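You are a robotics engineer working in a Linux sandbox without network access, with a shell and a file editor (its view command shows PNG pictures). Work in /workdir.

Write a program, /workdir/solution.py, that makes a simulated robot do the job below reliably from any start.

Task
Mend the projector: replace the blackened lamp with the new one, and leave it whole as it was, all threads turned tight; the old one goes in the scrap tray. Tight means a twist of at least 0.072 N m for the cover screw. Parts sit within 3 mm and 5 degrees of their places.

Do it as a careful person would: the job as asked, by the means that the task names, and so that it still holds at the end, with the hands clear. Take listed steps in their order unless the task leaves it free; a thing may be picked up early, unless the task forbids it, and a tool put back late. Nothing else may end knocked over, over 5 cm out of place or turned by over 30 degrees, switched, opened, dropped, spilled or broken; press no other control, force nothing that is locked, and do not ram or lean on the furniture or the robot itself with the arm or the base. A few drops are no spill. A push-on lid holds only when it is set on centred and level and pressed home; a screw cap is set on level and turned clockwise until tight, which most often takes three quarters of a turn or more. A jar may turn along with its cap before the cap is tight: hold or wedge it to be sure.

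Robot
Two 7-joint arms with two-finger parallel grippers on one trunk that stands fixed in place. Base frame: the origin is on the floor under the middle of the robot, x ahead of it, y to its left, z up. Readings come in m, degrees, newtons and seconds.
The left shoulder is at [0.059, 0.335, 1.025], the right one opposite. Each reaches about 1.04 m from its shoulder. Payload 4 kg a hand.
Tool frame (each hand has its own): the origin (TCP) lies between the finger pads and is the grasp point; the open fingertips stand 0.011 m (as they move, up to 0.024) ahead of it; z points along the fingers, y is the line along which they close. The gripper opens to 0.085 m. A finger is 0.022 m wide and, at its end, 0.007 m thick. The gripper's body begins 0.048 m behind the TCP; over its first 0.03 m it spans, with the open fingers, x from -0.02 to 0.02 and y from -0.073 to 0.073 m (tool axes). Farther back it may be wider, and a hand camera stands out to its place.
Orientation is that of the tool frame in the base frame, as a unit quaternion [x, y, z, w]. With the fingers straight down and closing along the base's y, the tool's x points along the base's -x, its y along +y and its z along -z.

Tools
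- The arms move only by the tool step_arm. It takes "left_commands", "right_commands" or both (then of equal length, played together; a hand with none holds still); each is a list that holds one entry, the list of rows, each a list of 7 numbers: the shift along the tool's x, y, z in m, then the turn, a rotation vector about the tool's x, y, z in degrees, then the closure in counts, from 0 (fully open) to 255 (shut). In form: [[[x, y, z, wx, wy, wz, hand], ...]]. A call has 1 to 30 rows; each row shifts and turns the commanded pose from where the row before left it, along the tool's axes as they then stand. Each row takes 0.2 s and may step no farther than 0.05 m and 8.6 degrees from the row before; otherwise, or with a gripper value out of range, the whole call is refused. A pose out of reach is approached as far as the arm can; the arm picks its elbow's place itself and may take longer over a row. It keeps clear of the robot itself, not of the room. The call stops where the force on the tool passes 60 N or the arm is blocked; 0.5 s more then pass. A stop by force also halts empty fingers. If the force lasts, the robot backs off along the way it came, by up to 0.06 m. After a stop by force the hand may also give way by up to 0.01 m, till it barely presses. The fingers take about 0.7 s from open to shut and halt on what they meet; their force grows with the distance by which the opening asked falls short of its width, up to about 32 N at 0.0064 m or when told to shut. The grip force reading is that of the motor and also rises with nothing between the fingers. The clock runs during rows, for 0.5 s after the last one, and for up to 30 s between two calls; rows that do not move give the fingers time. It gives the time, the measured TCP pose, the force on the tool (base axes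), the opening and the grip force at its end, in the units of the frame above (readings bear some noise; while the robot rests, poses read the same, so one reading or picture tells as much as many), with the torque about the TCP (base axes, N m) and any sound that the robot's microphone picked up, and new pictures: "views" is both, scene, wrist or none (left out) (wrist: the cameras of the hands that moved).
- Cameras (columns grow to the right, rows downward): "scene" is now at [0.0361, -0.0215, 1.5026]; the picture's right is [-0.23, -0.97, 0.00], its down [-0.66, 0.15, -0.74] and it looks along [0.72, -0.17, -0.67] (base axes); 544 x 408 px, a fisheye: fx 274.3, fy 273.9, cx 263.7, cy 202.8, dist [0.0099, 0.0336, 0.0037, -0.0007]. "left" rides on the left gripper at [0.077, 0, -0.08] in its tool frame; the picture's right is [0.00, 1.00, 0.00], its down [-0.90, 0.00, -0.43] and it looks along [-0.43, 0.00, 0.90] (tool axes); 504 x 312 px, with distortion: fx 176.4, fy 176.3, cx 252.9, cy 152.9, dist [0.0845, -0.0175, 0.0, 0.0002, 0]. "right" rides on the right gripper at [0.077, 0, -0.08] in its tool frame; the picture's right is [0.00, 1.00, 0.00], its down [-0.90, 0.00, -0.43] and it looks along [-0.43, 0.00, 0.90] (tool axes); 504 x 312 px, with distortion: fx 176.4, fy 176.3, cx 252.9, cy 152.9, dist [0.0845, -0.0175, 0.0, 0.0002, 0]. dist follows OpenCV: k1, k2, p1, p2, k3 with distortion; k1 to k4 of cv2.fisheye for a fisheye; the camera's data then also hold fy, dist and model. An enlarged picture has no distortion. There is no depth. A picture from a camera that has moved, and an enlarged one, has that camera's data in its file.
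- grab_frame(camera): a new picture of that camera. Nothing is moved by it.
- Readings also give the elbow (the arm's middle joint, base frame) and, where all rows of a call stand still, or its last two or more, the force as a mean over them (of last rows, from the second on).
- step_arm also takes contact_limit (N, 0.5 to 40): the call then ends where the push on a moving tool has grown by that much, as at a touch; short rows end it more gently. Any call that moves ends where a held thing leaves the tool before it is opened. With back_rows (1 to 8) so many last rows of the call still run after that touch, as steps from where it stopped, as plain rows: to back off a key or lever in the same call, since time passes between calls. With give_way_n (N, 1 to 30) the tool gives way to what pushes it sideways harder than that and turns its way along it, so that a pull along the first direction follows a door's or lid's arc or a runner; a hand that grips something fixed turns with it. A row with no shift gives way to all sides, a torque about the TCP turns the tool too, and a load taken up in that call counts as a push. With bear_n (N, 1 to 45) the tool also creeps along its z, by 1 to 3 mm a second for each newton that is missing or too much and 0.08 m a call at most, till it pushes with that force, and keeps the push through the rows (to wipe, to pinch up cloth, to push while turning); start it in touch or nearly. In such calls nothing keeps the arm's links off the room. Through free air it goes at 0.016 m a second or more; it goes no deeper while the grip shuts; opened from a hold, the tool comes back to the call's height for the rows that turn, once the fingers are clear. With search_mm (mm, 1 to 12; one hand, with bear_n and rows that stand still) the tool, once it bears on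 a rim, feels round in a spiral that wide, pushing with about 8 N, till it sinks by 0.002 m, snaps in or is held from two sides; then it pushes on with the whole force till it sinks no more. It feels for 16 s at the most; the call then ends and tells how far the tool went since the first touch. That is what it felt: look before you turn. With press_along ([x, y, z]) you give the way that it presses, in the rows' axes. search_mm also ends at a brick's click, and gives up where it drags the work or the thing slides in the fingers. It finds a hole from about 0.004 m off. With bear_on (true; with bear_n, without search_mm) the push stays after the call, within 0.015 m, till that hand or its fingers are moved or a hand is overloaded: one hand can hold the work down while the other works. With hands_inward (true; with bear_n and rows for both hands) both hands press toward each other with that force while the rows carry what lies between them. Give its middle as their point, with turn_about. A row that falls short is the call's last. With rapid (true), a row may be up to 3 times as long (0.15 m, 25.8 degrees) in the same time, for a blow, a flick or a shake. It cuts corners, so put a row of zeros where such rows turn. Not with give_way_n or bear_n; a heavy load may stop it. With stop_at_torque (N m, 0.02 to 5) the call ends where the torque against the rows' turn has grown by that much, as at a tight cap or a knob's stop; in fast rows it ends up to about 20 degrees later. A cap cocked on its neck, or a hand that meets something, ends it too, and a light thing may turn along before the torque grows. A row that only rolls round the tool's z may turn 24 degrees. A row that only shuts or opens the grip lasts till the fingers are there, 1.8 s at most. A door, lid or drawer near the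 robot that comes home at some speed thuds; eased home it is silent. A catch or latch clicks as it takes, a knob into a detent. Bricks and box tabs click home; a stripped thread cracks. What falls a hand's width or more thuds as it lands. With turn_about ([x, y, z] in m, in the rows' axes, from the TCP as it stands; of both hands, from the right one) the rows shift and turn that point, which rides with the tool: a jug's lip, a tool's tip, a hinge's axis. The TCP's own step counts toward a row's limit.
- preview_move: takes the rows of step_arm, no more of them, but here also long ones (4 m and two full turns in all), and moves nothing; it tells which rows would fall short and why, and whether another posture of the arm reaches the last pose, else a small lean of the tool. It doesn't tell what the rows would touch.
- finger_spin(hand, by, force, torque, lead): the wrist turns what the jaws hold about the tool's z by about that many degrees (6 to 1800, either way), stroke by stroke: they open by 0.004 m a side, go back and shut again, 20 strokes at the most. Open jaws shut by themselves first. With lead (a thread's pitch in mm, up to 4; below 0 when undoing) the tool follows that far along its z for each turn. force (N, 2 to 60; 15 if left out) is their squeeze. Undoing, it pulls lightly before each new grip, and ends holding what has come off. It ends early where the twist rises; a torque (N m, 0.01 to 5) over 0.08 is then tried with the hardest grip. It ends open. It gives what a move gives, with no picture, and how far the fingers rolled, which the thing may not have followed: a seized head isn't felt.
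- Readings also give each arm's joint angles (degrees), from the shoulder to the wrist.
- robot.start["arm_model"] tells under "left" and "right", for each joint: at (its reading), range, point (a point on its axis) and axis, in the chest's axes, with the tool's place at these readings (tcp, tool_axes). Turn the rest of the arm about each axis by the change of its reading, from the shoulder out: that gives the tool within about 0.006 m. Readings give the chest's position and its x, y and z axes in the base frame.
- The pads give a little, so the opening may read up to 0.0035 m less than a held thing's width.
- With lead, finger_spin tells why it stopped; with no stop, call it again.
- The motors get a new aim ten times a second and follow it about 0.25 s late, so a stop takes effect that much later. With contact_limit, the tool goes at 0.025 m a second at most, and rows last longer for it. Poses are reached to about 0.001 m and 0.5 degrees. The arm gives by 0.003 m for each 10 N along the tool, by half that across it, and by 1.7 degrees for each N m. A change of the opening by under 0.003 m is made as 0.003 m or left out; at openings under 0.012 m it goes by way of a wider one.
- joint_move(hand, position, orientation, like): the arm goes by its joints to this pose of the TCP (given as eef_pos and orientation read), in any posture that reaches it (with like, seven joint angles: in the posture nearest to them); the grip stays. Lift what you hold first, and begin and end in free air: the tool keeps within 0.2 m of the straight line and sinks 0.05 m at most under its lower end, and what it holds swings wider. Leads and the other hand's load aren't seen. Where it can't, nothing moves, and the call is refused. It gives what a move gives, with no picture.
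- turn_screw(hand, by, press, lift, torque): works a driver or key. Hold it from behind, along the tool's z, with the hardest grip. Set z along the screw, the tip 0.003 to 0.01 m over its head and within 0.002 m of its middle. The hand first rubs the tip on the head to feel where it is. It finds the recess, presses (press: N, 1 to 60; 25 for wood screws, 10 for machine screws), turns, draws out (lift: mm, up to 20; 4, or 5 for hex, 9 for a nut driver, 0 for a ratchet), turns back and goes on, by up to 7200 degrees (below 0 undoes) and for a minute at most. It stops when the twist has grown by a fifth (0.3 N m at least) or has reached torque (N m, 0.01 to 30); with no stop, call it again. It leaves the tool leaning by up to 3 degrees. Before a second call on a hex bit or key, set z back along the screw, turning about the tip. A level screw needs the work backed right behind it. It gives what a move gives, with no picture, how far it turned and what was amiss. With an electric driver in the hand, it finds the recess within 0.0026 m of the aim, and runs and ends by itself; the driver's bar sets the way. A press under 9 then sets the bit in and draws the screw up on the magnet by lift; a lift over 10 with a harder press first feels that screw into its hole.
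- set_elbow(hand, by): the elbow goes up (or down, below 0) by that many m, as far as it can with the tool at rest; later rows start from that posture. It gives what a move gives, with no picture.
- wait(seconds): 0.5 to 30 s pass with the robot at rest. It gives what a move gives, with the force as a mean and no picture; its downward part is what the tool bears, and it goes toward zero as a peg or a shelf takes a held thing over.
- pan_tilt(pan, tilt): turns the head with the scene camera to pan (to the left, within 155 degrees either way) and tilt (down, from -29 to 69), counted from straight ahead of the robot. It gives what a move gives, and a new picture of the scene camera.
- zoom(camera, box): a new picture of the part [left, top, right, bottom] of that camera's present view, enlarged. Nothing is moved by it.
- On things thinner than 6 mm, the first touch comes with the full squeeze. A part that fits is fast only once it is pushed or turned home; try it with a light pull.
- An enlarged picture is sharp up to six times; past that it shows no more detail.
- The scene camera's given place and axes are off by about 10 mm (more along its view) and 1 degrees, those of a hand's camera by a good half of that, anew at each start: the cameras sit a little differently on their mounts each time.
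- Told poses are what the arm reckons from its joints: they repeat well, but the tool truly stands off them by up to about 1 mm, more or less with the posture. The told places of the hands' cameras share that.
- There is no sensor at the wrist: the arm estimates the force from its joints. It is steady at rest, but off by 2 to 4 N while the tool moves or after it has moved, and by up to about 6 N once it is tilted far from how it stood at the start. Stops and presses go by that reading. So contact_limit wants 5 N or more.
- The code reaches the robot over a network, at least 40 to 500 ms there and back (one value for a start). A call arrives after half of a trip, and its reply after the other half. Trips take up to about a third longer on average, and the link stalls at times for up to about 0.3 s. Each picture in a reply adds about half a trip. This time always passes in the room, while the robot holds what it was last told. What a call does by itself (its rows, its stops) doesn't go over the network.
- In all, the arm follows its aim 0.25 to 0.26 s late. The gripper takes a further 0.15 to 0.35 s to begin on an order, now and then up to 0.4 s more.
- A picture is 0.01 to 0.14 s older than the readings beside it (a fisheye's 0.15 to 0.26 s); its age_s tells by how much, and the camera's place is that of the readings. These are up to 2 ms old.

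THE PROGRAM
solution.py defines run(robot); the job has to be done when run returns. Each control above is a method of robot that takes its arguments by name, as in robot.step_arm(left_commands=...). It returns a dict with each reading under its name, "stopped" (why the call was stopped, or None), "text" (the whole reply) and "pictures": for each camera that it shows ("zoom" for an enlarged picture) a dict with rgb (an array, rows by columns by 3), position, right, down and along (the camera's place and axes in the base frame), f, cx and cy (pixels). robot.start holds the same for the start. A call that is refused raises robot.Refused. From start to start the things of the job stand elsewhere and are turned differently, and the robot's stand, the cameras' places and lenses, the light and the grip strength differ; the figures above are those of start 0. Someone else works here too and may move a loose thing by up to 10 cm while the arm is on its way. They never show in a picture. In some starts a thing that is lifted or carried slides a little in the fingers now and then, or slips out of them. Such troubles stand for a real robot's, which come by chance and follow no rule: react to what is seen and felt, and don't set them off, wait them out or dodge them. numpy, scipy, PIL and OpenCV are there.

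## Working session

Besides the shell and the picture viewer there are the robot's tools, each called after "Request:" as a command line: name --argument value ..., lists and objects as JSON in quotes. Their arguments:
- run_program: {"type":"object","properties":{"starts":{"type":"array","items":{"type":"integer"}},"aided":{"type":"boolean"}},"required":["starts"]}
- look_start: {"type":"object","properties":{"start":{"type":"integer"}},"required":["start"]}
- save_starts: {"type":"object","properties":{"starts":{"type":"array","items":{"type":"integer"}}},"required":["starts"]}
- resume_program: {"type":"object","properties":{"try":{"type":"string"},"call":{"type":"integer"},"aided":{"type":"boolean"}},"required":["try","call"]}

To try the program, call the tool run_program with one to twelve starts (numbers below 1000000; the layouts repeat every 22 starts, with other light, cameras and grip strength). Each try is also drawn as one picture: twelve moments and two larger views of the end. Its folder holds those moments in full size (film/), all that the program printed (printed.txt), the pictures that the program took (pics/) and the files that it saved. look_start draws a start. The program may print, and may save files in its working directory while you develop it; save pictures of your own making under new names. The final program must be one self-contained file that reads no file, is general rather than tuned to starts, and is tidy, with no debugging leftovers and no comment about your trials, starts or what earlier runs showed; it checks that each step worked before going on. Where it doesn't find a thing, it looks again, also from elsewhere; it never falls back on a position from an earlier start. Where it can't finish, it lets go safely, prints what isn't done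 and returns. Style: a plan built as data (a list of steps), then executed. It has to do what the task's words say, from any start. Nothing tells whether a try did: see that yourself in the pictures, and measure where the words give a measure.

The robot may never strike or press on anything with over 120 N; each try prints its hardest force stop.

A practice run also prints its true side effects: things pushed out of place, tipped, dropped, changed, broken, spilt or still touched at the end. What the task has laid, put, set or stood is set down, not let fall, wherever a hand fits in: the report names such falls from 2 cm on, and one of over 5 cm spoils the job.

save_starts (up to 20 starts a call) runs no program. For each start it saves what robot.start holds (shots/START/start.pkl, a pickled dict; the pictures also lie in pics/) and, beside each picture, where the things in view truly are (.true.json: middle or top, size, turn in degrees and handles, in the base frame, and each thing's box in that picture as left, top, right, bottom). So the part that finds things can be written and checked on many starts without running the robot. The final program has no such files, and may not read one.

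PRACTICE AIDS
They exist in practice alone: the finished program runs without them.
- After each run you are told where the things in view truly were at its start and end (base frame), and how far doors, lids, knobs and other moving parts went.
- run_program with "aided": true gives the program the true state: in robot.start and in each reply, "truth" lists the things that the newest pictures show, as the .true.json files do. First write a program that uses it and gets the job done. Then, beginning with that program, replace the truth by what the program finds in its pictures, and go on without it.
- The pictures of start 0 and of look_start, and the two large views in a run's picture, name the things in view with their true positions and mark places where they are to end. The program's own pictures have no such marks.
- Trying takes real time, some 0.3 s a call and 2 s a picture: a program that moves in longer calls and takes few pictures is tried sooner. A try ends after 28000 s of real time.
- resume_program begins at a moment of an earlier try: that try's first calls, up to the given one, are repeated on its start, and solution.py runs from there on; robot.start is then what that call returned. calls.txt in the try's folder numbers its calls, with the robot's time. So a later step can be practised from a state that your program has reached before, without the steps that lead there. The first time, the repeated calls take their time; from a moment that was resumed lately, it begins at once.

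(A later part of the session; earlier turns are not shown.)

```bash
cd /workdir; wc -l src/*; cat src/00_head.py src/10_parts.py
```

```text
  115 src/00_head.py
  200 src/10_parts.py
  218 src/20_vision.py
  368 src/30_arm.py
  430 src/40_bench.py
  462 src/50_job.py
   63 src/60_plan.py
 1856 total
"""Replace the projector's blackened lamp with the new one.

The head camera finds the parts and the hand cameras measure them, both by matching known outlines.  The stubby
screwdriver breaks the cover screws loose and gives them their last, tight turn; the fingers spin them out and in.
While the cover is off, the screws stand in the two hollow pegs on the board.

Lengths are in metres and angles in degrees.  A pose is a 4 x 4 matrix, in the base frame unless said otherwise.
"""
from collections import namedtuple
from functools import lru_cache
from itertools import product, takewhile

import cv2
import numpy as np
from scipy.linalg import block_diag
from scipy.ndimage import map_coordinates
from scipy.spatial import ConvexHull
from scipy.spatial.transform import Rotation


class Trouble(Exception):
    """A step did not work."""


# ---------------------------------------------------------------------------------------------------- geometry

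X, Y, Z = np.eye(3)
MM = 0.001


def frame(position=(0, 0, 0), axes=np.eye(3)):
    pose = np.eye(4)
    pose[:3, :3], pose[:3, 3] = axes, position
    return pose


def turn(vector):
    """The pose that turns by a rotation vector."""
    return frame(axes=Rotation.from_rotvec(vector, degrees=True).as_matrix())


def turn_of(pose):
    return Rotation.from_matrix(pose[:3, :3]).as_rotvec(degrees=True)


def turned_about(pose, point, vector):
    return frame(point) @ turn(vector) @ frame(-np.asarray(point)) @ pose


def shifted(pose, by):
    return frame(by) @ pose


def at_least(pose, height):
    return shifted(pose, max(height - pose[2, 3], 0) * Z)


def inverse(pose):
    return np.linalg.inv(pose)


def apply(pose, points):
    return np.asarray(points) @ pose[:3, :3].T + pose[:3, 3]


def unit(vector):
    return vector / (np.linalg.norm(vector, axis=-1, keepdims=True) + 1e-12)


def distance(a, b):
    return float(np.linalg.norm(np.subtract(a, b)))


def level_distance(a, b):
    return np.linalg.norm(np.subtract(a, b)[..., :2], axis=-1)


def angle_between(a, b):
    return np.degrees(np.arccos(np.clip(np.sum(unit(a) * unit(b), axis=-1), -1, 1)))


def swing_between(a, b):
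    """The least rotation vector that takes direction a to direction b."""
    return unit(np.cross(a, b)) * angle_between(a, b)


def bearing(vector):
    return np.degrees(np.arctan2(vector[1], vector[0]))


def wrapped(angle, period=360):
    return (angle + period / 2) % period - period / 2


def pointing(heading, tilt=0, roll=0):
    """A hand that points down, leans by tilt towards heading and is rolled; unrolled, its camera trails."""
    return frame(axes=Rotation.from_euler("ZYZ", [heading, 180 - tilt, roll], degrees=True).as_matrix())


def gap_between(a, b):
    """How far apart two boxes are at least; each is given by its eight corners."""
    sides_a, sides_b = unit(a[[1, 2, 4]] - a[0]), unit(b[[1, 2, 4]] - b[0])
    axes = np.vstack([sides_a, sides_b, unit(np.cross(sides_a[:, None], sides_b).reshape(9, 3))])
    a, b = a @ axes.T, b @ axes.T
    return np.maximum(a.min(axis=0) - b.max(axis=0), b.min(axis=0) - a.max(axis=0)).max()


def freedom(shifts, turns, axes=np.eye(3)):
    """How far a pose may be off: in millimetres along each axis, and in degrees about it."""
    return block_diag(axes * shifts * MM, axes * np.radians(turns))


def is_near(pose, other, within, degrees):
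    error = inverse(pose) @ other
    return np.linalg.norm(error[:3, 3]) < within and np.linalg.norm(turn_of(error)) < degrees


# ---------------------------------------------------------------------------------------------------- the parts

# A tint is a mix of red, green and blue that is higher on a shape than round it.
DARK, LIGHT = (-.33, -.33, -.33), (.33, .33, .33)
RED, AMBER, BLUE, STEEL = (.8, -1, 0), (.4, 0, -.9), (-1, -.4, 1.2), (1.3, 0, -1)
ANY, HIDES = None, ()  # any edge will do; the shape only hides others


class Shape:
    """A convex body or patch, or a single edge with the tint on its right.  Its points are given in millimetres."""

    def __init__(self, points, tint):
        self.points, self.tint = MM * np.array(points, float), tint
        self.box = np.array(list(product(*zip(self.points.min(axis=0), self.points.max(axis=0)))))
        self.solid = np.linalg.matrix_rank(self.points - self.points[0], 1e-6) == 3
        if self.solid:
            self.faces = np.unique(ConvexHull(self.points).equations.round(7), axis=0) + [0, 0, 0, 0.1 * MM]

    def hides(self, eye, points):
        if not self.solid:
            return np.zeros(len(points), bool)
        start, end = self.faces @ np.append(eye, 1), points @ self.faces[:, :3].T + self.faces[:, 3]
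        crossing = start / (start - end + 1e-15)
        enters = np.where(start > 0, np.where(end < 0, crossing, 1), 0).max(axis=1)
        return enters < np.where((start <= 0) & (end > 0), crossing, 1).min(axis=1)


def in_sight(eye, points, in_the_way):
    """Which of the points can be seen past the (shapes, pose) pairs."""
    seen = np.ones(len(points), bool)
    for shapes, pose in in_the_way:
        back = inverse(pose)
        local_eye, local_points = apply(back, eye), apply(back, points)
        for shape in shapes:
            seen &= ~shape.hides(local_eye, local_points)
    return seen


def lathe(profile, tint, at=(0, 0), squareness=2):
    """A body round the z axis, from (height, radius) pairs."""
    angles = np.linspace(0, 2 * np.pi, 32, endpoint=False)
    ring = np.stack([np.cos(angles), np.sin(angles)], axis=1)
    ring = ring / np.linalg.norm(ring, squareness, axis=1, keepdims=True)
    return Shape([(*(at + radius * way), height) for height, radius in profile for way in ring], tint)


def block(xs, ys, zs, tint=HIDES):
    return Shape(list(product(xs, ys, zs)), tint)


def finger_edges(*edges):
    return [Shape(ends, DARK) for a, b in edges for ends in ([a, b], np.multiply([b, a], [1, -1, 1]))]


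def middle_of(shapes):
    corners = np.vstack([shape.box for shape in shapes])
    return (corners.min(axis=0) + corners.max(axis=0)) / 2


def radius_of(shapes):
    return np.linalg.norm(np.vstack([shape.points for shape in shapes]) - middle_of(shapes), axis=1).max()


# The open fingers as their own camera sees them, in the tool frame.
FINGER_RIMS = finger_edges(
    [(9.56, -49.3, 9.38), (9.56, -43.7, 9.38)], [(6, -42.5, 11), (-5, -42.5, 11)],
    [(-10.91, -42.5, 3), (-10.91, -42.5, -24)], [(-10.91, -43.5, -26.25), (-10.91, -46, -26.25)],
    [(7, -55.77, -22), (7, -55.77, -11)], [(7, -68.44, -33.77), (7, -62.34, -31.56)])
FINGER_SEAMS = finger_edges(
    [(10.91, -43.95, -23), (10.91, -43.95, 4)], [(10.91, -48.9, -26.36), (10.91, -45.1, -26.36)],
    [(10.91, -49.05, -8), (10.91, -49.05, -24)])

# The projector and all that sits in it share one frame: on the deck, under the middle of the lamp; the lens is to -x.
DECK_HEIGHT, COVER_TOP, HEAD_HEIGHT, THREAD_LENGTH = 0.0672, 0.0763, 0.0035, 0.0028
POSTS = [(36.5, 15), (-36.5, -15)]
GATE = block((-73, -66), (-52, 52), (-5, 73))
PROJECTOR = [
    block((-136, 58), (-58, 58), (-57, -5), BLUE), block((-132, -73), (-30, 30), (-5, 59), BLUE), GATE,
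    block((-179, -132), (-19, 19), (15, 53), DARK), lathe([(0, 15.1), (12.9, 15.1)], HIDES),
    *[lathe([(0, 4.5), (72, 4.5)], HIDES, at) for at in POSTS]]
DECK = [
    block((-45.4, 45.4), (-23, 23), [0], STEEL), lathe([(12.9, 15.1)], ANY), lathe([(12.9, 8.4)], DARK),
    *[lathe([(72, 4.5)], ANY, at) for at in POSTS], *[shape for shape in PROJECTOR if shape.tint is HIDES]]
COVER = [
    block((-49.9, 49.9), (-27, 27), (-4.7, 76.3), ANY),
    *[block((x - 1.48, x + 1.48), (-16.9, 16.9), [76.3], DARK) for x in 7.755 * np.arange(-2.5, 3)],
    *[block((-33.6, 33.6), [y], (z - 1.6, z + 1.6), DARK) for y in (-27, 27) for z in 42.2 + 8 * np.arange(-2, 3)]]
SHIELD = [lathe([(0, 19.5), (17.5, 19.5)], DARK), lathe([(17.5, 19.5), (44.6, 19.5)], ANY),
          lathe([(44.6, 19.5), (65.7, 19.5), (66, 18.3)], DARK)]
LAMP_ENDS = [lathe([(0, 6.2), (0.6, 7.75), (16.1, 7.75)], AMBER),
             lathe([(48.9, 12.35), (52.7, 12.35), (55.5, 9.2), (57, 3)], ANY)]
BULB = [(16.1, 9.7), (19.1, 12.35), (48.9, 12.35)]
QUADRANTS = list(product((-1, 1), (-1, 1)))
TRAY = [Shape([(sx * x, sy * y, z) for x, y in ((70, 45), (65, 50)) for sx, sy in QUADRANTS for z in (0, 25)], RED)]
LEAFLET = [block((-150, 150), (-210, 210), (-5, 0), LIGHT)]

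# The two hollow pegs for the screws, from between their tops, and the rest of the board that they stand on.
PEG_SPOTS = [(-22.6, 0), (22.6, 0)]
PEGS = [lathe(profile, ANY, at) for at in PEG_SPOTS for profile in ([(-12, 8.15), (0, 8.15)], [(0, 8.15)])]
EMPTY_PEGS = [lathe([(0, 2.9)], DARK, at) for at in PEG_SPOTS]
FULL_PEGS = [lathe([(0, 4.25), (3.5, 4.25)], ANY, at) for at in PEG_SPOTS]
BOARD_CORNER = [Shape([(63, 45, -12), end], ANY) for end in ((-45, 45, -12), (63, -30, -12))]
BOARD = [block((-207, 63), (-215, 45), [-12], ANY),
         *[lathe([(-12, 13.8), (0, 13.8)], ANY, (x, 0)) for x in (-159.5, -90)],
         *[lathe([(0, 8.9)], DARK, (x, 0)) for x in (-159.5, -90)]]

# The screwdriver, from its tip along z.
DRIVER = [
    lathe([(0, 1), (1.5, 2.2), (3.4, 2.9), (15.4, 2.9)], DARK), lathe([(15.4, 2.8), (42.5, 2.8)], HIDES),
    lathe([(42.5, 7), (43.8, 12.3), (45.5, 13.7), (54, 12.6)], RED, squareness=2.4),
    lathe([(54, 12.6), (63.3, 16.7), (77.9, 17.4), (88.9, 16.3)], DARK, squareness=2.4),
    lathe([(88.9, 16.3), (90, 14.6), (92.9, 8.8), (95.4, 1)], RED, squareness=2.4)]

# A cover screw, from under its head, and the four lands between the slots on top.
SCREW = [lathe([(0, 4.25), (3.5, 4.25)], ANY), lathe([(-7, 0.5), (-5.5, 2), (0, 2)], ANY)]
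LAND = [(.65, .65), (2.75, .65), (2.4, 1.5), (2, 2), (1.5, 2.4), (.65, 2.75)]
CROSS = [Shape([(sx * x, sy * y, 3.5) for x, y in LAND], ANY) for sx, sy in QUADRANTS]

# How a thing can rest: its pose over the table, and the turns about the vertical that make it look different.
Stance = namedtuple("Stance", "pose turns")
# How it is gripped: its width, the fingers' opening beforehand and the least gap that they need, the height on its
# axis where the pads go, the fingertips' least distance from what it rests on and, for when it lies, the directions
# of the hand's camera from its axis and the hand's leans, best first.
Hold = namedtuple("Hold", "width opening least_gap height floor_gap headings leans")
LYING_LEANS = (45, 40, 50, 35, 30, 25, 20, 10, 0)
BY_BULB = Hold(0.0247, 0.0407, 0.003, 0.036, 0.003, (180, 0), LYING_LEANS)
BY_BASE = Hold(0.0155, 0.0235, -0.008, 0.006, 0.003, (0,), (50, 45))
BY_SLEEVE = Hold(0.039, 0.055, 0.003, 0.056, 0.003, (180, 0), LYING_LEANS)
BY_SIDES = Hold(0.054, 0.07, 0.003, 0.054, 0.003, (), ())
BY_HANDLE = Hold(0.035, 0.051, 0.003, 0.0735, 0.007, (180,), (25, 20, 30, 15, 10, 5))
BY_HEAD = Hold(0.0085, 0.013, 0.003, 0.00175, 0, (0,), (20, 25, 30, 15, 35, 40))
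BY_HANDLE_ANYHOW = BY_HANDLE._replace(headings=(180, 0), leans=(0, 10, 20, 30, 40))


def resting(height, turns, pitch=0):
    return Stance(frame(height * Z) @ turn(pitch * Y), turns)


class Part:
    def __init__(self, name, shapes, stances, *holds):
        self.name, self.shapes, self.stances, self.holds = name, shapes, stances, holds
        self.middle, self.radius = middle_of(shapes), radius_of(shapes)
        self.pose = None  # while it is not known, or the part is in a hand
        self.origin = None  # where it was last picked up
        self.lost_at = None  # where the hand was when it last let go
        self.give = 4 if self.radius > 0.1 else 1.5  # millimetres that a match may raise or lower it

    @property
    def centre(self):
        return apply(self.pose, self.middle)

    def places(self, spots, stance, yaws):
        """Its poses when it rests in that stance with its middle over one of the spots."""
        centred = shifted(stance.pose, -apply(stance.pose, self.middle) * [1, 1, 0])
        return [frame(spot) @ turn(yaw * Z) @ centred for spot in spots for yaw in yaws]

    def poses_at(self, spot):
        """The ways in which it can look when it rests on a spot of the table."""
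        return [pose for stance in self.stances for pose in self.places([spot], stance, stance.turns)]

    def is_round(self, pose):
        return is_upright(pose) and len(self.stances[0].turns) == 1

    def slack(self, pose):
        """How far a match may shift and turn it while it rests."""
        return freedom((10, 10, self.give), (0, 0, 0 if self.is_round(pose) else 5))

    def boxes(self, pose):
        return [apply(pose, shape.box) for shape in self.shapes if shape.solid]

    def share_in_sight(self, pose, eye, in_the_way):
        return in_sight(eye, np.vstack(self.boxes(pose)), in_the_way).mean()


class Socket(namedtuple("Socket", "thing mouth rise")):
    """A hole in a thing; the head of a loose screw in it stands so much over its mouth."""

    @property
    def pose(self):
        return self.thing.pose @ frame(self.mouth + self.rise * Z)


class Screw(Part):
    def __init__(self, hole, peg):
        super().__init__("cover screw", SCREW, [resting(0.0045, ALL_ROUND, 68)], BY_HEAD)
        self.hole, self.peg = hole, peg
        self.socket = hole  # which of the two it is in, if any
        self.slots = None  # their bearing in the projector's frame, when last seen
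        self.driven = 0  # how far the driver has turned it since the fingers last did
        self.seated = None  # how far its head is felt over the cover when it is screwed in


def yaw_of(pose):
    return bearing(pose[:3, 1]) - 90


def is_upright(pose):
    return pose[2, 2] > 0.95
```

```bash
cd /workdir; cat src/20_vision.py
```

```text
# ---------------------------------------------------------------------------------------------------- vision

Match = namedtuple("Match", "pose score")
FAINT_EDGE = 0.012  # a slope of brightness, per pixel, that grain alone can give
UNSEEN = -9999 - 9999j  # the pixel of a point that another thing hides


class View:
    """An undistorted picture, with the poses of its camera and of the hand or head that took it."""

    def __init__(self, picture, hand, mount):
        self.hand, self.camera = hand, hand @ mount
        self.eye, self.axes = self.camera[:3, 3], self.camera[:3, :3]
        self.f, self.centre = picture["f"], complex(picture["cx"], picture["cy"])
        self.rgb = picture["rgb"].astype(np.float32) / max(picture["rgb"].mean(), 1)
        self.slopes, self.in_the_way = {}, []

    def project(self, points):
        """Pixels as complex numbers: column + 1j * row."""
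        local = (np.asarray(points) - self.eye) @ self.axes
        return self.f * (local[..., 0] + 1j * local[..., 1]) / np.maximum(local[..., 2], MM) + self.centre

    def ray(self, pixel):
        offset = (pixel - self.centre) / self.f
        return unit(self.axes @ [offset.real, offset.imag, 1])

    def shows(self, pixels, margin=0):
        rows, columns = self.rgb.shape[:2]
        return ((pixels.real >= margin) & (pixels.real <= columns - 1 - margin)
                & (pixels.imag >= margin) & (pixels.imag <= rows - 1 - margin))

    def scale(self, point):
        """Pixels per metre at that point."""
        return self.f / max((point - self.eye) @ self.axes[:, 2], MM)

    def slope(self, tint, blur):
        """The way and steepness in which a tint falls off; for tint None, any change, with its angle doubled."""
        if (tint, blur) not in self.slopes:
            image = cv2.GaussianBlur(self.rgb if tint is None else self.rgb @ np.float32(tint), (0, 0), blur)
            fall = -(cv2.Sobel(image, -1, 1, 0) + 1j * cv2.Sobel(image, -1, 0, 1)) / 8
            if tint is None:
                square = (fall ** 2).mean(axis=2)
                fall = square / np.sqrt(np.abs(square) + 1e-12)
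            self.slopes[tint, blur] = fall.astype(np.complex64)
        return self.slopes[tint, blur]

    def edges(self, tint, blur):
        """The slope, with all clear edges made equally steep."""
        if (tint, -blur) not in self.slopes:
            fall = self.slope(tint, blur)
            self.slopes[tint, -blur] = fall / np.hypot(np.abs(fall), np.float32(FAINT_EDGE / blur))
        return self.slopes[tint, -blur]


def told_axes(picture):
    return Rotation.from_matrix(np.stack([picture["right"], picture["down"], picture["along"]], axis=1)).as_matrix()


def best(matches):
    return max(matches, key=lambda match: match.score, default=Match(None, -1))


def ranked(matches):
    return sorted(matches, key=lambda match: -match.score)


def pick_up_pixels(image, pixels):
    return map_coordinates(image, [pixels.imag, pixels.real], order=1)


def outline(view, shapes, pose, spacing):
    """For each tint: points along the outline of its shapes, with their pixels and outward normals."""
    tints, points, normals = [], [], []
    for shape in shapes:
        if shape.tint is HIDES:
            continue
        corners = view.project(apply(pose, shape.points))
        hull = cv2.convexHull(np.float32([corners.real, corners.imag]).T.copy(), returnPoints=False)[:, 0]
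        loop = np.array([0, 1]) if len(corners) == 2 else np.append(hull, hull[0])
        run = np.append(0, np.cumsum(np.abs(np.diff(corners[loop]))))
        area = abs(np.sum(corners[loop[:-1]].conj() * corners[loop[1:]]).imag) / 2
        if len(corners) > 2 and not shape.solid and area < 1.7 * run[-1]:
            continue  # a patch too thin to be made out
        count = int(np.clip(run[-1] / spacing, 3, 80))
        at = np.interp((np.arange(count) + 0.5) * run[-1] / count, run, np.arange(len(loop)))
        side = np.minimum(at.astype(int), len(loop) - 2)
        a, b, share = loop[side], loop[side + 1], (at - side)[:, None]
        tints += [shape.tint] * count
        points.append(apply(pose, shape.points[a] * (1 - share) + shape.points[b] * share))
        normals.append(-1j * np.exp(1j * np.angle(corners[b] - corners[a])))
    if not tints:
        return []
    points, normals = np.vstack(points), np.concatenate(normals)
    facing = in_sight(view.eye, points, [(shapes, pose)])
    pixels = np.where(in_sight(view.eye, points, view.in_the_way), view.project(points), UNSEEN)
    groups = {tint: facing & [tint == other for other in tints] for tint in dict.fromkeys(tints)}
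    return [(tint, points[group], pixels[group], normals[group]) for tint, group in groups.items() if group.any()]


def agreement(slope, normals, tint):
    return (slope * np.conj(normals if tint else normals ** 2)).real


def score(view, shapes, pose):
    """How well the picture's edges run along the outline: 0 by chance, 1 at best, and less if little of it shows."""
    votes, shown, total = 0, 0, 0
    for tint, _, pixels, normals in outline(view, shapes, pose, 3):
        seen = view.shows(pixels, 2)
        votes += agreement(pick_up_pixels(view.edges(tint, 1.2), pixels[seen]), normals[seen], tint).sum()
        shown, total = shown + seen.sum(), total + len(pixels)
    return float(votes / max(shown, 0.4 * total, 25))


def slide(view, shapes, pose, reach, blur, normal=Z):
    """The best match that is found by shifting the pose up to reach, in a plane with that normal."""
    middle = apply(pose, middle_of(shapes))
    span = int(reach * view.scale(middle)) + 2
    rows, columns = view.rgb.shape[:2]
    votes, count = np.zeros((2 * span + 1, 2 * span + 1), np.float32), 0
    for tint, _, pixels, normals in outline(view, shapes, pose, 2.5 * blur):
        edges = view.edges(tint, blur)
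        count += len(pixels)
        for pixel, weight in zip(np.round(pixels), np.conj(normals if tint else normals ** 2).astype(np.complex64)):
            top, left = int(pixel.imag) - span, int(pixel.real) - span
            r0, r1 = max(top, 0), min(top + 2 * span + 1, rows)
            c0, c1 = max(left, 0), min(left + 2 * span + 1, columns)
            if r0 < r1 and c0 < c1:
                votes[r0 - top:r1 - top, c0 - left:c1 - left] += (edges[r0:r1, c0:c1] * weight).real
    row, column = np.unravel_index(votes.argmax(), votes.shape)
    ray = view.ray(view.project(middle) + complex(column - span, row - span))
    moved = view.eye + ray * ((middle - view.eye) @ normal) / (ray @ normal)
    return Match(shifted(pose, moved - middle), float(votes.max()) / max(count, 15))


def fit(views, shapes, pose, slack, reaches=(6, 4, 3, 2, 1.5), pivot=None):
    """Draw the outline onto the nearest edges, looking for them less far in each round."""
    moved = np.zeros(6)
    for reach in reaches:
        about = apply(pose, middle_of(shapes)) if pivot is None else pivot
        steps = np.arange(-reach - 0.5, reach + 0.6, 0.5)
        levers, gaps = [np.zeros((0, 6))], [np.zeros(0)]
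        for view in views:
            for tint, points, pixels, normals in outline(view, shapes, pose, 4):
                line = pixels[:, None] + steps * normals[:, None]
                steep = agreement(pick_up_pixels(view.slope(tint, 1.2), line), normals[:, None], tint)
                peak = steep[:, 1:-1].argmax(axis=1) + 1
                before, best, after = (steep[np.arange(len(peak)), peak + k] for k in (-1, 0, 1))
                gap = steps[peak] + 0.25 * (before - after) / np.minimum(before - 2 * best + after, -1e-9)
                good = (best > FAINT_EDGE) & (best >= np.maximum(before, after)) & view.shows(pixels, reach + 2)
                offset = (pixels - view.centre) / view.f
                push = np.stack([normals.real, normals.imag, -(offset * np.conj(normals)).real], axis=1) @ view.axes.T
                push *= (view.f / np.maximum((points - view.eye) @ view.axes[:, 2], MM))[:, None]
                levers.append(np.hstack([push, np.cross(points - about, push)])[good] @ slack)
                gaps.append(gap[good])
        levers, gaps, step = np.vstack(levers), np.concatenate(gaps), np.zeros(6)
        for _ in range(5):
            weights = 1 / (1 + (3 * (gaps - levers @ step) / reach) ** 2)
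            step = np.linalg.solve((levers.T * weights) @ levers + np.eye(6), (levers.T * weights) @ gaps - moved)
        moved += step
        shift, spin = np.split(slack @ step, 2)
        pose = shifted(turned_about(pose, about, np.degrees(spin)), shift)
    return Match(pose, float(np.mean([score(view, shapes, pose) for view in views])))


def locate(view, shapes, guesses, reach, slack):
    """The best match within reach of one of the guesses, the likeliest first; slack gives a pose's freedom."""
    blur = float(np.clip(round(1.5 * MM * view.scale(guesses[0][:3, 3])), 1, 3))
    rough = ranked(slide(view, shapes, guess, reach, blur) for guess in guesses)
    return best(fit([view], shapes, pose, slack(pose)) for pose in [guesses[0]] + [match.pose for match in rough[:3]])


def spots_round(centre, radius, spacing):
    ticks = spacing * np.arange(-int(radius / spacing), int(radius / spacing) + 1)
    return centre + np.dstack([*np.meshgrid(ticks, ticks), np.zeros((len(ticks),) * 2)])


def sightings(views, part, shapes, centre, radius):
    """Rough matches for a part that rests within radius of a spot, best first.  The last view is the widest."""
    size, found = radius_of(shapes), []
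    spacing = max(0.5 * size, 0.07)
    for spot in spots_round(centre, radius + spacing / 2, spacing).reshape(-1, 3):
        poses = part.poses_at(spot)
        middle = apply(poses[0], part.middle)
        margins = [(size + spacing / 2) * view.scale(middle) for view in views[:-1]] + [0]
        view = next((v for v, margin in zip(views, margins) if v.shows(v.project(middle), margin)), None)
        if not view or distance(spot, centre) > radius + spacing / 2:
            continue
        if part.share_in_sight(poses[0], view.eye, view.in_the_way) > 0.3:
            blur = float(np.clip(round(0.06 * size * view.scale(middle)), 1, 3))
            hidden, view.in_the_way = view.in_the_way, []
            matches = ranked(slide(view, shapes, pose, 0.6 * spacing, blur) for pose in poses)
            found += [(match, view) for match in matches[:2]]
            view.in_the_way = hidden
    found.sort(key=lambda pair: -pair[0].score)
    fitted = [fit([view], shapes, match.pose, part.slack(match.pose), (8, 6, 4, 3, 2)) for match, view in found[:16]]
    distinct = []
    for match in ranked(fitted):
        if all(distance(match.pose[:3, 3], other.pose[:3, 3]) > 0.03 for other in distinct):
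            distinct.append(match)
    return distinct


def bare_room(view, spots, sample):
    """For a grid of spots: how many cells it is to the rim of the plain surface that most of the sample lies on."""
    pixels, image = view.project(spots), np.log(0.02 + cv2.GaussianBlur(view.rgb, (0, 0), 1))
    colours = np.dstack([pick_up_pixels(image[..., channel], pixels) for channel in range(3)])
    edges = pick_up_pixels(np.abs(view.slope(None, 1)), pixels)

    def alike(some, colour, tolerance=0.12):
        return (np.ptp(some - colour, axis=-1) < tolerance) & (abs(some[..., 1] - colour[1]) < 0.35)

    sample = sample & alike(colours, max(colours[sample][::10], key=lambda one: alike(colours[sample], one).sum()))
    usual = np.median(colours[sample], axis=0)
    grain = np.percentile(np.ptp(colours[sample] - usual, axis=-1), 30)
    bare = view.shows(pixels, 3) & alike(colours, usual, 0.015 + 4.3 * grain)
    bare &= edges < 0.02 + 3 * np.median(edges[sample])
    patches = cv2.connectedComponents(cv2.erode(np.uint8(bare), np.ones((3, 3))), connectivity=4)[1]
    return 1 + cv2.distanceTransform(np.uint8((patches > 0) & np.isin(patches, patches[sample])), cv2.DIST_L2, 5)
```

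```bash
cd /workdir; cat src/30_arm.py
```

```text
# --------------------------------------------------------------------------------------------------- the robot

UPPER_ARM, FOREARM, WRIST_TO_TCP, LONGEST_REACH = 0.4207, 0.3144, 0.3095, 0.727
EASY_JOINTS = (-22, 19, -17, 84, 6, 78, 149)
CAMERA_MOUNT = frame((0.077, 0, -0.08)) @ turn(-25.5 * Y) @ turn(90 * Z)
FULL_OPENING, OPENING_PER_COUNT = 0.0853, 0.0003345
PAD_DEPTH = 0.012  # from the fingertips back to the middle of the pads
HOVER = 0.085  # a grip begins and ends this far over its place
HAND = [block((-20, 20), (-73, 73), (-110, -48)), block((-48, 48), (-48, 48), (-310, -78)),
        block((48, 96), (-16, 16), (-110, -72)), block((48, 72), (-50, 50), (-200, -145))]

Posture = namedtuple("Posture", "reach lean bend twist")


def fingertips_ahead(opening):
    """How far the fingertips stand ahead of the TCP: they swing forward as they close."""
    return np.sqrt(0.05715 ** 2 - (opening / 2 - 0.0062) ** 2) - 0.0331


@lru_cache
def fingers(opening):
    inner, tip = opening / 2 / MM, fingertips_ahead(opening) / MM
    return [shape for side in (-1, 1) for shape in (
        block((-11, 11), (side * inner, side * (inner + 8)), (tip - 21, tip)),
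        block((-11, 11), (side * inner, side * (inner + 14)), (tip - 39, tip - 21)),
        block((-15, 15), (side * inner, side * (inner + 28)), (-48, tip - 39)))]


def roll_between(start, goal):
    swung = turn(swing_between(start[:3, 2], goal[:3, 2])) @ start
    return turn_of(inverse(swung) @ goal)[2]


def line(start, goal, step, full_turns=0):
    """Poses along the straight way to the goal; the hand rolls the shortest way, and so many full turns more."""
    swing, roll = swing_between(start[:3, 2], goal[:3, 2]), roll_between(start, goal) + 360 * full_turns
    way = goal[:3, 3] - start[:3, 3]
    count = 1 + int(max(np.linalg.norm(way) / step, np.hypot(np.linalg.norm(swing), roll) / 8))
    return [shifted(turned_about(start, start[:3, 3], share * swing), share * way) @ turn(share * roll * Z)
            for share in np.arange(1, count + 1) / count]


def arc(start, point, angle, step):
    """Poses along a turn about the vertical through a point."""
    count = 1 + int(abs(angle) / step)
    return [turned_about(start, point, angle * share * Z) for share in np.arange(1, count + 1) / count]


class Head:
    """The camera that overlooks the table."""

    def __init__(self, robot):
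        self.robot, self.lens, self.mount = robot, robot.start["pictures"]["scene"], np.eye(4)

    def face(self, point):
        way = point - self.lens["position"]
        reply = self.robot.pan_tilt(pan=float(bearing(way)), tilt=float(min(angle_between(way, Z) - 90, 69)))
        self.lens = reply["pictures"]["scene"]

    def look(self, point, radius):
        """An enlarged picture of what lies within radius of the point."""
        way = (point - self.lens["position"]) @ told_axes(self.lens)
        pixel = [self.lens["cx"], self.lens["cy"]] + self.lens["f"] * np.radians(angle_between(way, Z)) * unit(way[:2])
        half = np.clip(self.lens["f"] * np.arctan(radius / np.linalg.norm(way)), 45, 200)
        pixel = np.clip(pixel, half, np.array(self.lens["rgb"].shape[1::-1]) - half)
        box = [round(edge) for edge in (*(pixel - half), *(pixel + half))]
        picture = self.robot.zoom(camera="scene", box=box)["pictures"]["zoom"]
        return View(picture, frame(picture["position"], told_axes(picture)), self.mount)

    def overview(self, centre):
        self.face(centre)
        across = unit(np.cross(Z, centre - self.lens["position"]))
        return [self.look(centre + shift * across, 0.35) for shift in (0, 0.33, -0.33)] + [self.look(centre, 0.9)]

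    def calibrate(self, shapes, pose):
        """Find how the camera really sits, from where it sees a thing whose pose is known."""
        middle, slack = apply(pose, middle_of(shapes)), freedom((10, 10, 10), (1, 1, 1))
        self.face(middle)
        view = self.look(middle, 0.2)
        match = slide(view, shapes, pose, 0.06, 2, view.axes[:, 2])
        match = fit([view], shapes, match.pose, slack, (12, 8, 6, 4, 3, 2), view.eye)
        if match.score > 0.5:
            self.mount = inverse(view.hand) @ pose @ inverse(match.pose) @ view.camera


class Chain:
    """An arm's joints.  The robot follows a path with the least turning of them, so their course can be foreseen."""

    def __init__(self, start, name):
        model = start["arm_model"][name]
        self.chest = frame(start["chest position"], np.transpose(start["chest axes"]))
        self.tool = frame(model["tcp"], Rotation.from_matrix(np.transpose(model["tool_axes"])).as_matrix())
        self.at, self.stops, self.points, self.axes = (np.array(model[key]) for key in ("at", "range", "point", "axis"))

    def forward(self, joints):
        """The tool's pose, and a point and the direction of each joint's axis."""
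        pose, points, axes = self.chest, [], []
        for angle, point, axis in zip(joints - self.at, self.points, unit(self.axes)):
            points.append(apply(pose, point))
            axes.append(pose[:3, :3] @ axis)
            pose = pose @ frame(point) @ turn(angle * axis) @ frame(-point)
        return pose @ self.tool, np.array(points), np.array(axes)

    def pose(self, joints):
        return self.forward(joints)[0]

    def course(self, joints, poses, margin):
        """The joints at each of the poses, as far as they keep that margin from their stops and need not leap."""
        found = []
        for goal in poses:
            last = joints
            for _ in range(3):
                pose, points, axes = self.forward(joints)
                levers = np.hstack([np.cross(axes, pose[:3, 3] - points), axes]).T
                error = [*(goal - pose)[:3, 3], *np.radians(turn_of(goal @ inverse(pose)))]
                joints = joints + np.degrees(np.linalg.pinv(levers) @ error)
            room = np.minimum(joints - self.stops[:, 0], self.stops[:, 1] - joints).min()
            if room < margin or abs(joints - last).max() > 25 or np.linalg.norm(error) > MM:
                break
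            found.append(joints)
        return found


class Arm:
    def __init__(self, robot, name, side):
        self.robot, self.name, self.side = robot, name, side
        self.chain = Chain(robot.start, name)
        self.shoulder = np.array([0.059, 0.335 * side, 1.025])
        self.lens, self.mount = robot.start["pictures"][name], CAMERA_MOUNT
        self.closure = 0
        self.held = self.hold = self.grip = None  # the part in the fingers, its hold, and its pose in the tool frame
        self.stuck = False
        self.read(robot.start)

    def read(self, reply):
        axes = Rotation.from_quat(reply[self.name + "_orientation"]).as_matrix()
        self.pose = frame(reply[self.name + "_eef_pos"], axes)
        self.opening = reply[self.name + "_gripper_width"]
        self.lift = reply[self.name + "_contact_force"][2]
        self.joints = np.array(reply[self.name + "_joint angles"])
        self.twist = -self.side * self.joints[6]
        if self.held and self.opening < max(self.hold.width - 0.008, 0.003):
            raise Trouble(f"the {self.give_up().name} slipped out of the fingers")

    def give_up(self):
        part, self.held = self.held, None
        part.lost_at = apply(self.pose @ self.grip, part.middle)
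        return part

    # What it can reach.

    def bearing_to(self, point):
        return bearing(point - self.shoulder)

    def posture(self, pose):
        """With the elbow up: the wrist's distance from the shoulder, the upper arm's lean and the wrist's angles."""
        span = pose[:3, 3] - WRIST_TO_TCP * pose[:3, 2] - self.shoulder
        reach = np.linalg.norm(span)
        along = (FOREARM ** 2 - UPPER_ARM ** 2 + reach ** 2) / (2 * reach)
        up = unit(Z - span * span[2] / reach ** 2)
        forearm = along * span / reach - np.sqrt(max(FOREARM ** 2 - along ** 2, 0)) * up
        hinge = np.cross(forearm, pose[:3, 2]) @ pose[:3, :3]
        return Posture(reach, angle_between(span, Z) - angle_between(span, span - forearm),
                       angle_between(forearm, pose[:3, 2]), np.degrees(np.arctan2(hinge[0], -hinge[1])))

    def strain(self, pose):
        """How near the pose is to the arm's limits: 0 is at ease, and infinity is beyond them."""
        reach, lean, bend, twist = self.posture(pose)
        shares = [(reach - 0.67) / (LONGEST_REACH - 0.67), (0.4 - reach) / 0.1, (22 - lean) / 14, (bend - 100) / 12,
                  (40 - bend) / 25, (abs(twist) - 110) / 50]
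        return np.inf if max(shares) > 1 else float(np.sum(np.maximum(shares, 0) ** 2))

    def is_tangled(self):
        """Whether the arm got stuck, or its shoulder or wrist has bent over to the other side."""
        return self.stuck or min(self.joints[1], self.joints[5]) < 0

    def joint_move(self, pose, like):
        """Go to the pose by the joints, and tell whether the robot found a way."""
        try:
            self.read(self.robot.joint_move(hand=self.name, position=pose[:3, 3].tolist(), like=like.tolist(),
                                            orientation=Rotation.from_matrix(pose[:3, :3]).as_quat().tolist()))
        except self.robot.Refused:
            return False
        return True

    def turn_joints(self, joints):
        """Rise, then turn all joints together to these angles: at one go, or else in short stages."""
        joints, goal = np.array(joints), self.chain.pose(joints)
        if self.pose[2, 3] < goal[2, 3] - 0.02:
            self.play(self.rows(line(self.pose, self.drawn_in(at_least(self.pose, goal[2, 3])), 0.02)))
        if not self.joint_move(goal, joints):
            for stages_left in range(8, 0, -1):
                like = self.joints + (joints - self.joints) / stages_left
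                pose = at_least(self.chain.pose(like), goal[2, 3])
                if not self.joint_move(pose, like):
                    self.play(self.rows(line(self.pose, pose, 0.01)) + self.still())
        self.stuck = abs(self.joints - joints).max() > 25
        if self.stuck:
            raise Trouble(f"the {self.name} arm cannot change its posture")

    def raise_elbow(self):
        """Over many moves the elbow wanders off to the side, and the joints come near their ends."""
        if abs(self.joints[2]) > 40:
            self.read(self.robot.set_elbow(hand=self.name, by=0.3))

    def drawn_in(self, pose):
        """The pose, brought towards the shoulder as far as is needed to reach it."""
        inward = unit((self.shoulder - pose[:3, 3]) * [1, 1, 0])
        for _ in range(100):
            if self.posture(pose).reach < LONGEST_REACH:
                break
            pose = shifted(pose, 3 * MM * inward)
        return pose

    # Moving.

    def rows(self, poses):
        rows, last = [], self.pose
        for pose in poses:
            change = inverse(last) @ pose
            shift, spin = change[:3, 3].round(4), turn_of(change).round(1)
            rows.append([*shift.tolist(), *spin.tolist(), self.closure])
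            last = last @ frame(shift) @ turn(spin)
        return rows

    def still(self):
        return [[0] * 6 + [self.closure]]

    def play(self, rows, **options):
        """Run the rows, and tell whether the arm was stopped on the way."""
        for first in range(0, len(rows), 30):
            reply = self.robot.step_arm(**{self.name + "_commands": [rows[first:first + 30]]}, **options)
            self.read(reply)
            if reply["stopped"]:
                return True
        return False

    def is_at(self, goal, within, degrees):
        return is_near(self.pose, goal, within, degrees)

    def move(self, goal, full_turns=0):
        self.play(self.rows(line(self.pose, goal, 0.035, full_turns)) + self.still())
        if not self.is_at(goal, 0.006, 2):
            self.play(self.rows(line(self.pose, goal, 0.02)) + self.still())
        if not self.is_at(goal, 0.02, 6):
            self.stuck = True
            raise Trouble(f"the {self.name} arm did not get where it should")

    def settle(self, goal):
        """Take out what is left of the error at the end of a move."""
        for _ in range(4):
            if self.is_at(goal, 0.4 * MM, 0.3):
                return
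            self.play(self.rows(line(self.pose, goal, 0.01)) + self.still(), contact_limit=12)

    def roll_to(self, pose, way):
        """Roll the hand that way about its own axis, till it is turned like the pose."""
        angle = way * ((way * roll_between(self.pose, pose) + 10) % 360 - 10)
        count = 1 + int(abs(angle) / 23)
        self.play([[0, 0, 0, 0, 0, round(angle / count, 2), self.closure]] * count)

    def feel_to(self, goal, step=0.005, limit=10):
        """Go slowly towards the goal, and tell whether something was touched."""
        return self.play(self.rows(line(self.pose, goal, step)), contact_limit=limit)

    def touch_down(self, depth, limit=6):
        return self.feel_to(shifted(self.pose, -depth * Z), MM, limit)

    def pressing(self, force):
        """The options for a call that presses down with so much more than the force that is read now."""
        return {"bear_n": float(max(self.lift + force, 1)), "press_along": (-Z @ self.pose[:3, :3]).tolist()}

    def travel(self, goal, height):
        """Go up to the height, across and down, turning the wrist the way round that its stops allow."""
        def above(pose):
            return self.drawn_in(at_least(pose, height))

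        def full_turns():
            return round((self.twist - self.posture(above(goal)).twist - roll_between(self.pose, goal)) / 360)

        if full_turns() or not self.is_at(goal, 0.03, 20):
            if self.pose[2, 3] < height - 0.01:
                self.move(above(self.pose))
            self.move(above(goal), full_turns())
        if not self.is_at(goal, 0.003, 1):
            self.move(goal)

    def open_to(self, opening):
        closure = int(np.clip((FULL_OPENING - opening) / OPENING_PER_COUNT, 0, 255))
        if closure != self.closure:
            self.closure = closure
            self.play(self.still())

    def release(self, hold):
        """Open the fingers a little, and draw them off upwards before they spread."""
        start = self.pose
        self.open_to(hold.width + 0.016)
        self.feel_to(shifted(start, 0.04 * Z))
        self.move(self.drawn_in(shifted(start, HOVER * Z)))
        self.open_to(FULL_OPENING)

    # Seeing.

    def picture(self, left=0, top=0, width=504):
        box = [round(left), round(top), round(left + width), min(round(top + width * 312 / 504), 312)]
        picture = self.robot.zoom(camera=self.name, box=box)["pictures"]["zoom"]
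        view = View(picture, frame(self.pose[:3, 3], told_axes(picture) @ CAMERA_MOUNT[:3, :3].T), self.mount)
        view.in_the_way = [(fingers(round(self.opening, 3)), view.hand)]
        return view

    def overview(self):
        return [self.picture(left, top, 300) for top, left in product((0, 126), (0, 204))] + [self.picture()]

    def look(self, point, radius):
        """An enlarged picture of what lies within radius of the point."""
        x, y, depth = apply(inverse(self.pose @ self.mount), point)
        depth = max(depth, 0.02)
        offset, (k1, k2) = complex(x, y) / depth, self.lens["dist"][:2]
        square = min(abs(offset), 1.5) ** 2
        offset *= 1 + k1 * square + k2 * square ** 2
        pixel = complex(self.lens["cx"], self.lens["cy"]) + self.lens["f"] * offset
        height = np.clip(2.2 * self.lens["f"] * radius / depth, 52, 312)
        width = height * 504 / 312
        return self.picture(np.clip(pixel.real - width / 2, 0, 504 - width),
                            np.clip(pixel.imag - height / 2, 0, 312 - height), width)

    def calibrate(self):
        """Find how the camera really sits on the hand, from where it sees the open fingers.  Tells if that worked."""
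        self.open_to(FULL_OPENING)
        whole, *close = self.picture(), self.picture(20, 150, 252), self.picture(232, 150, 252)
        for view in [whole, *close]:
            view.in_the_way = []
        hand, along, slack = whole.hand, whole.axes[:, 2], freedom((4, 4, 4), (0.5, 0.5, 0.5))
        match = best(slide(whole, FINGER_RIMS, shifted(hand, depth * along), 0.014, 2, along)
                     for depth in np.linspace(-0.016, 0.016, 9))
        match = fit([whole], FINGER_RIMS, match.pose, slack, (8, 5, 3), whole.eye)
        match = fit(close, FINGER_RIMS + FINGER_SEAMS, match.pose, slack, pivot=whole.eye)
        if match.score > 0.7:
            self.mount = inverse(match.pose) @ whole.camera
        return match.score > 0.7

    def check_grip(self):
        """Measure how the part sits in the fingers: it may have slid down, or swung unless it hangs straight."""
        part = self.held
        view = self.look(apply(self.pose @ self.grip, part.middle), part.radius + 0.01)
        pose, hinge = view.hand @ self.grip, view.hand[:3, 1]
        pads = apply(view.hand, (fingertips_ahead(self.opening) - PAD_DEPTH) * Z)
        may_swing = not part.is_round(part.origin)
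        slack = freedom((2, 1, 2), (0.3, 3 * may_swing, 2), view.hand[:3, :3])
        guesses = [shifted(turned_about(pose, pads, swing * hinge), MM * (across * np.cross(hinge, Z) - drop * Z))
                   for swing in (range(-32, 33, 4) if may_swing else [0])
                   for across, drop in product((-3, 0, 3), range(-12, 28, 3))]
        rough = sorted(guesses, key=lambda guess: -score(view, part.shapes, guess))
        matches = [fit([view], part.shapes, guess, slack, (10, 6, 4, 3, 2, 1.5)) for guess in [pose] + rough[:4]]
        match = max(matches, key=lambda m: m.score - 8 * distance(apply(m.pose @ inverse(pose), pads), pads))
        if match.score > 0.5:
            self.grip = inverse(view.hand) @ match.pose

    def height_over(self, place):
        return apply(self.pose @ self.grip - place, self.held.middle)[2]

    def holds_over(self, place, height):
        """Whether the held part is more than that over the place, and has not just slid down in the fingers."""
        if self.height_over(place) > height:
            self.check_grip()
        return self.height_over(place) > height
```

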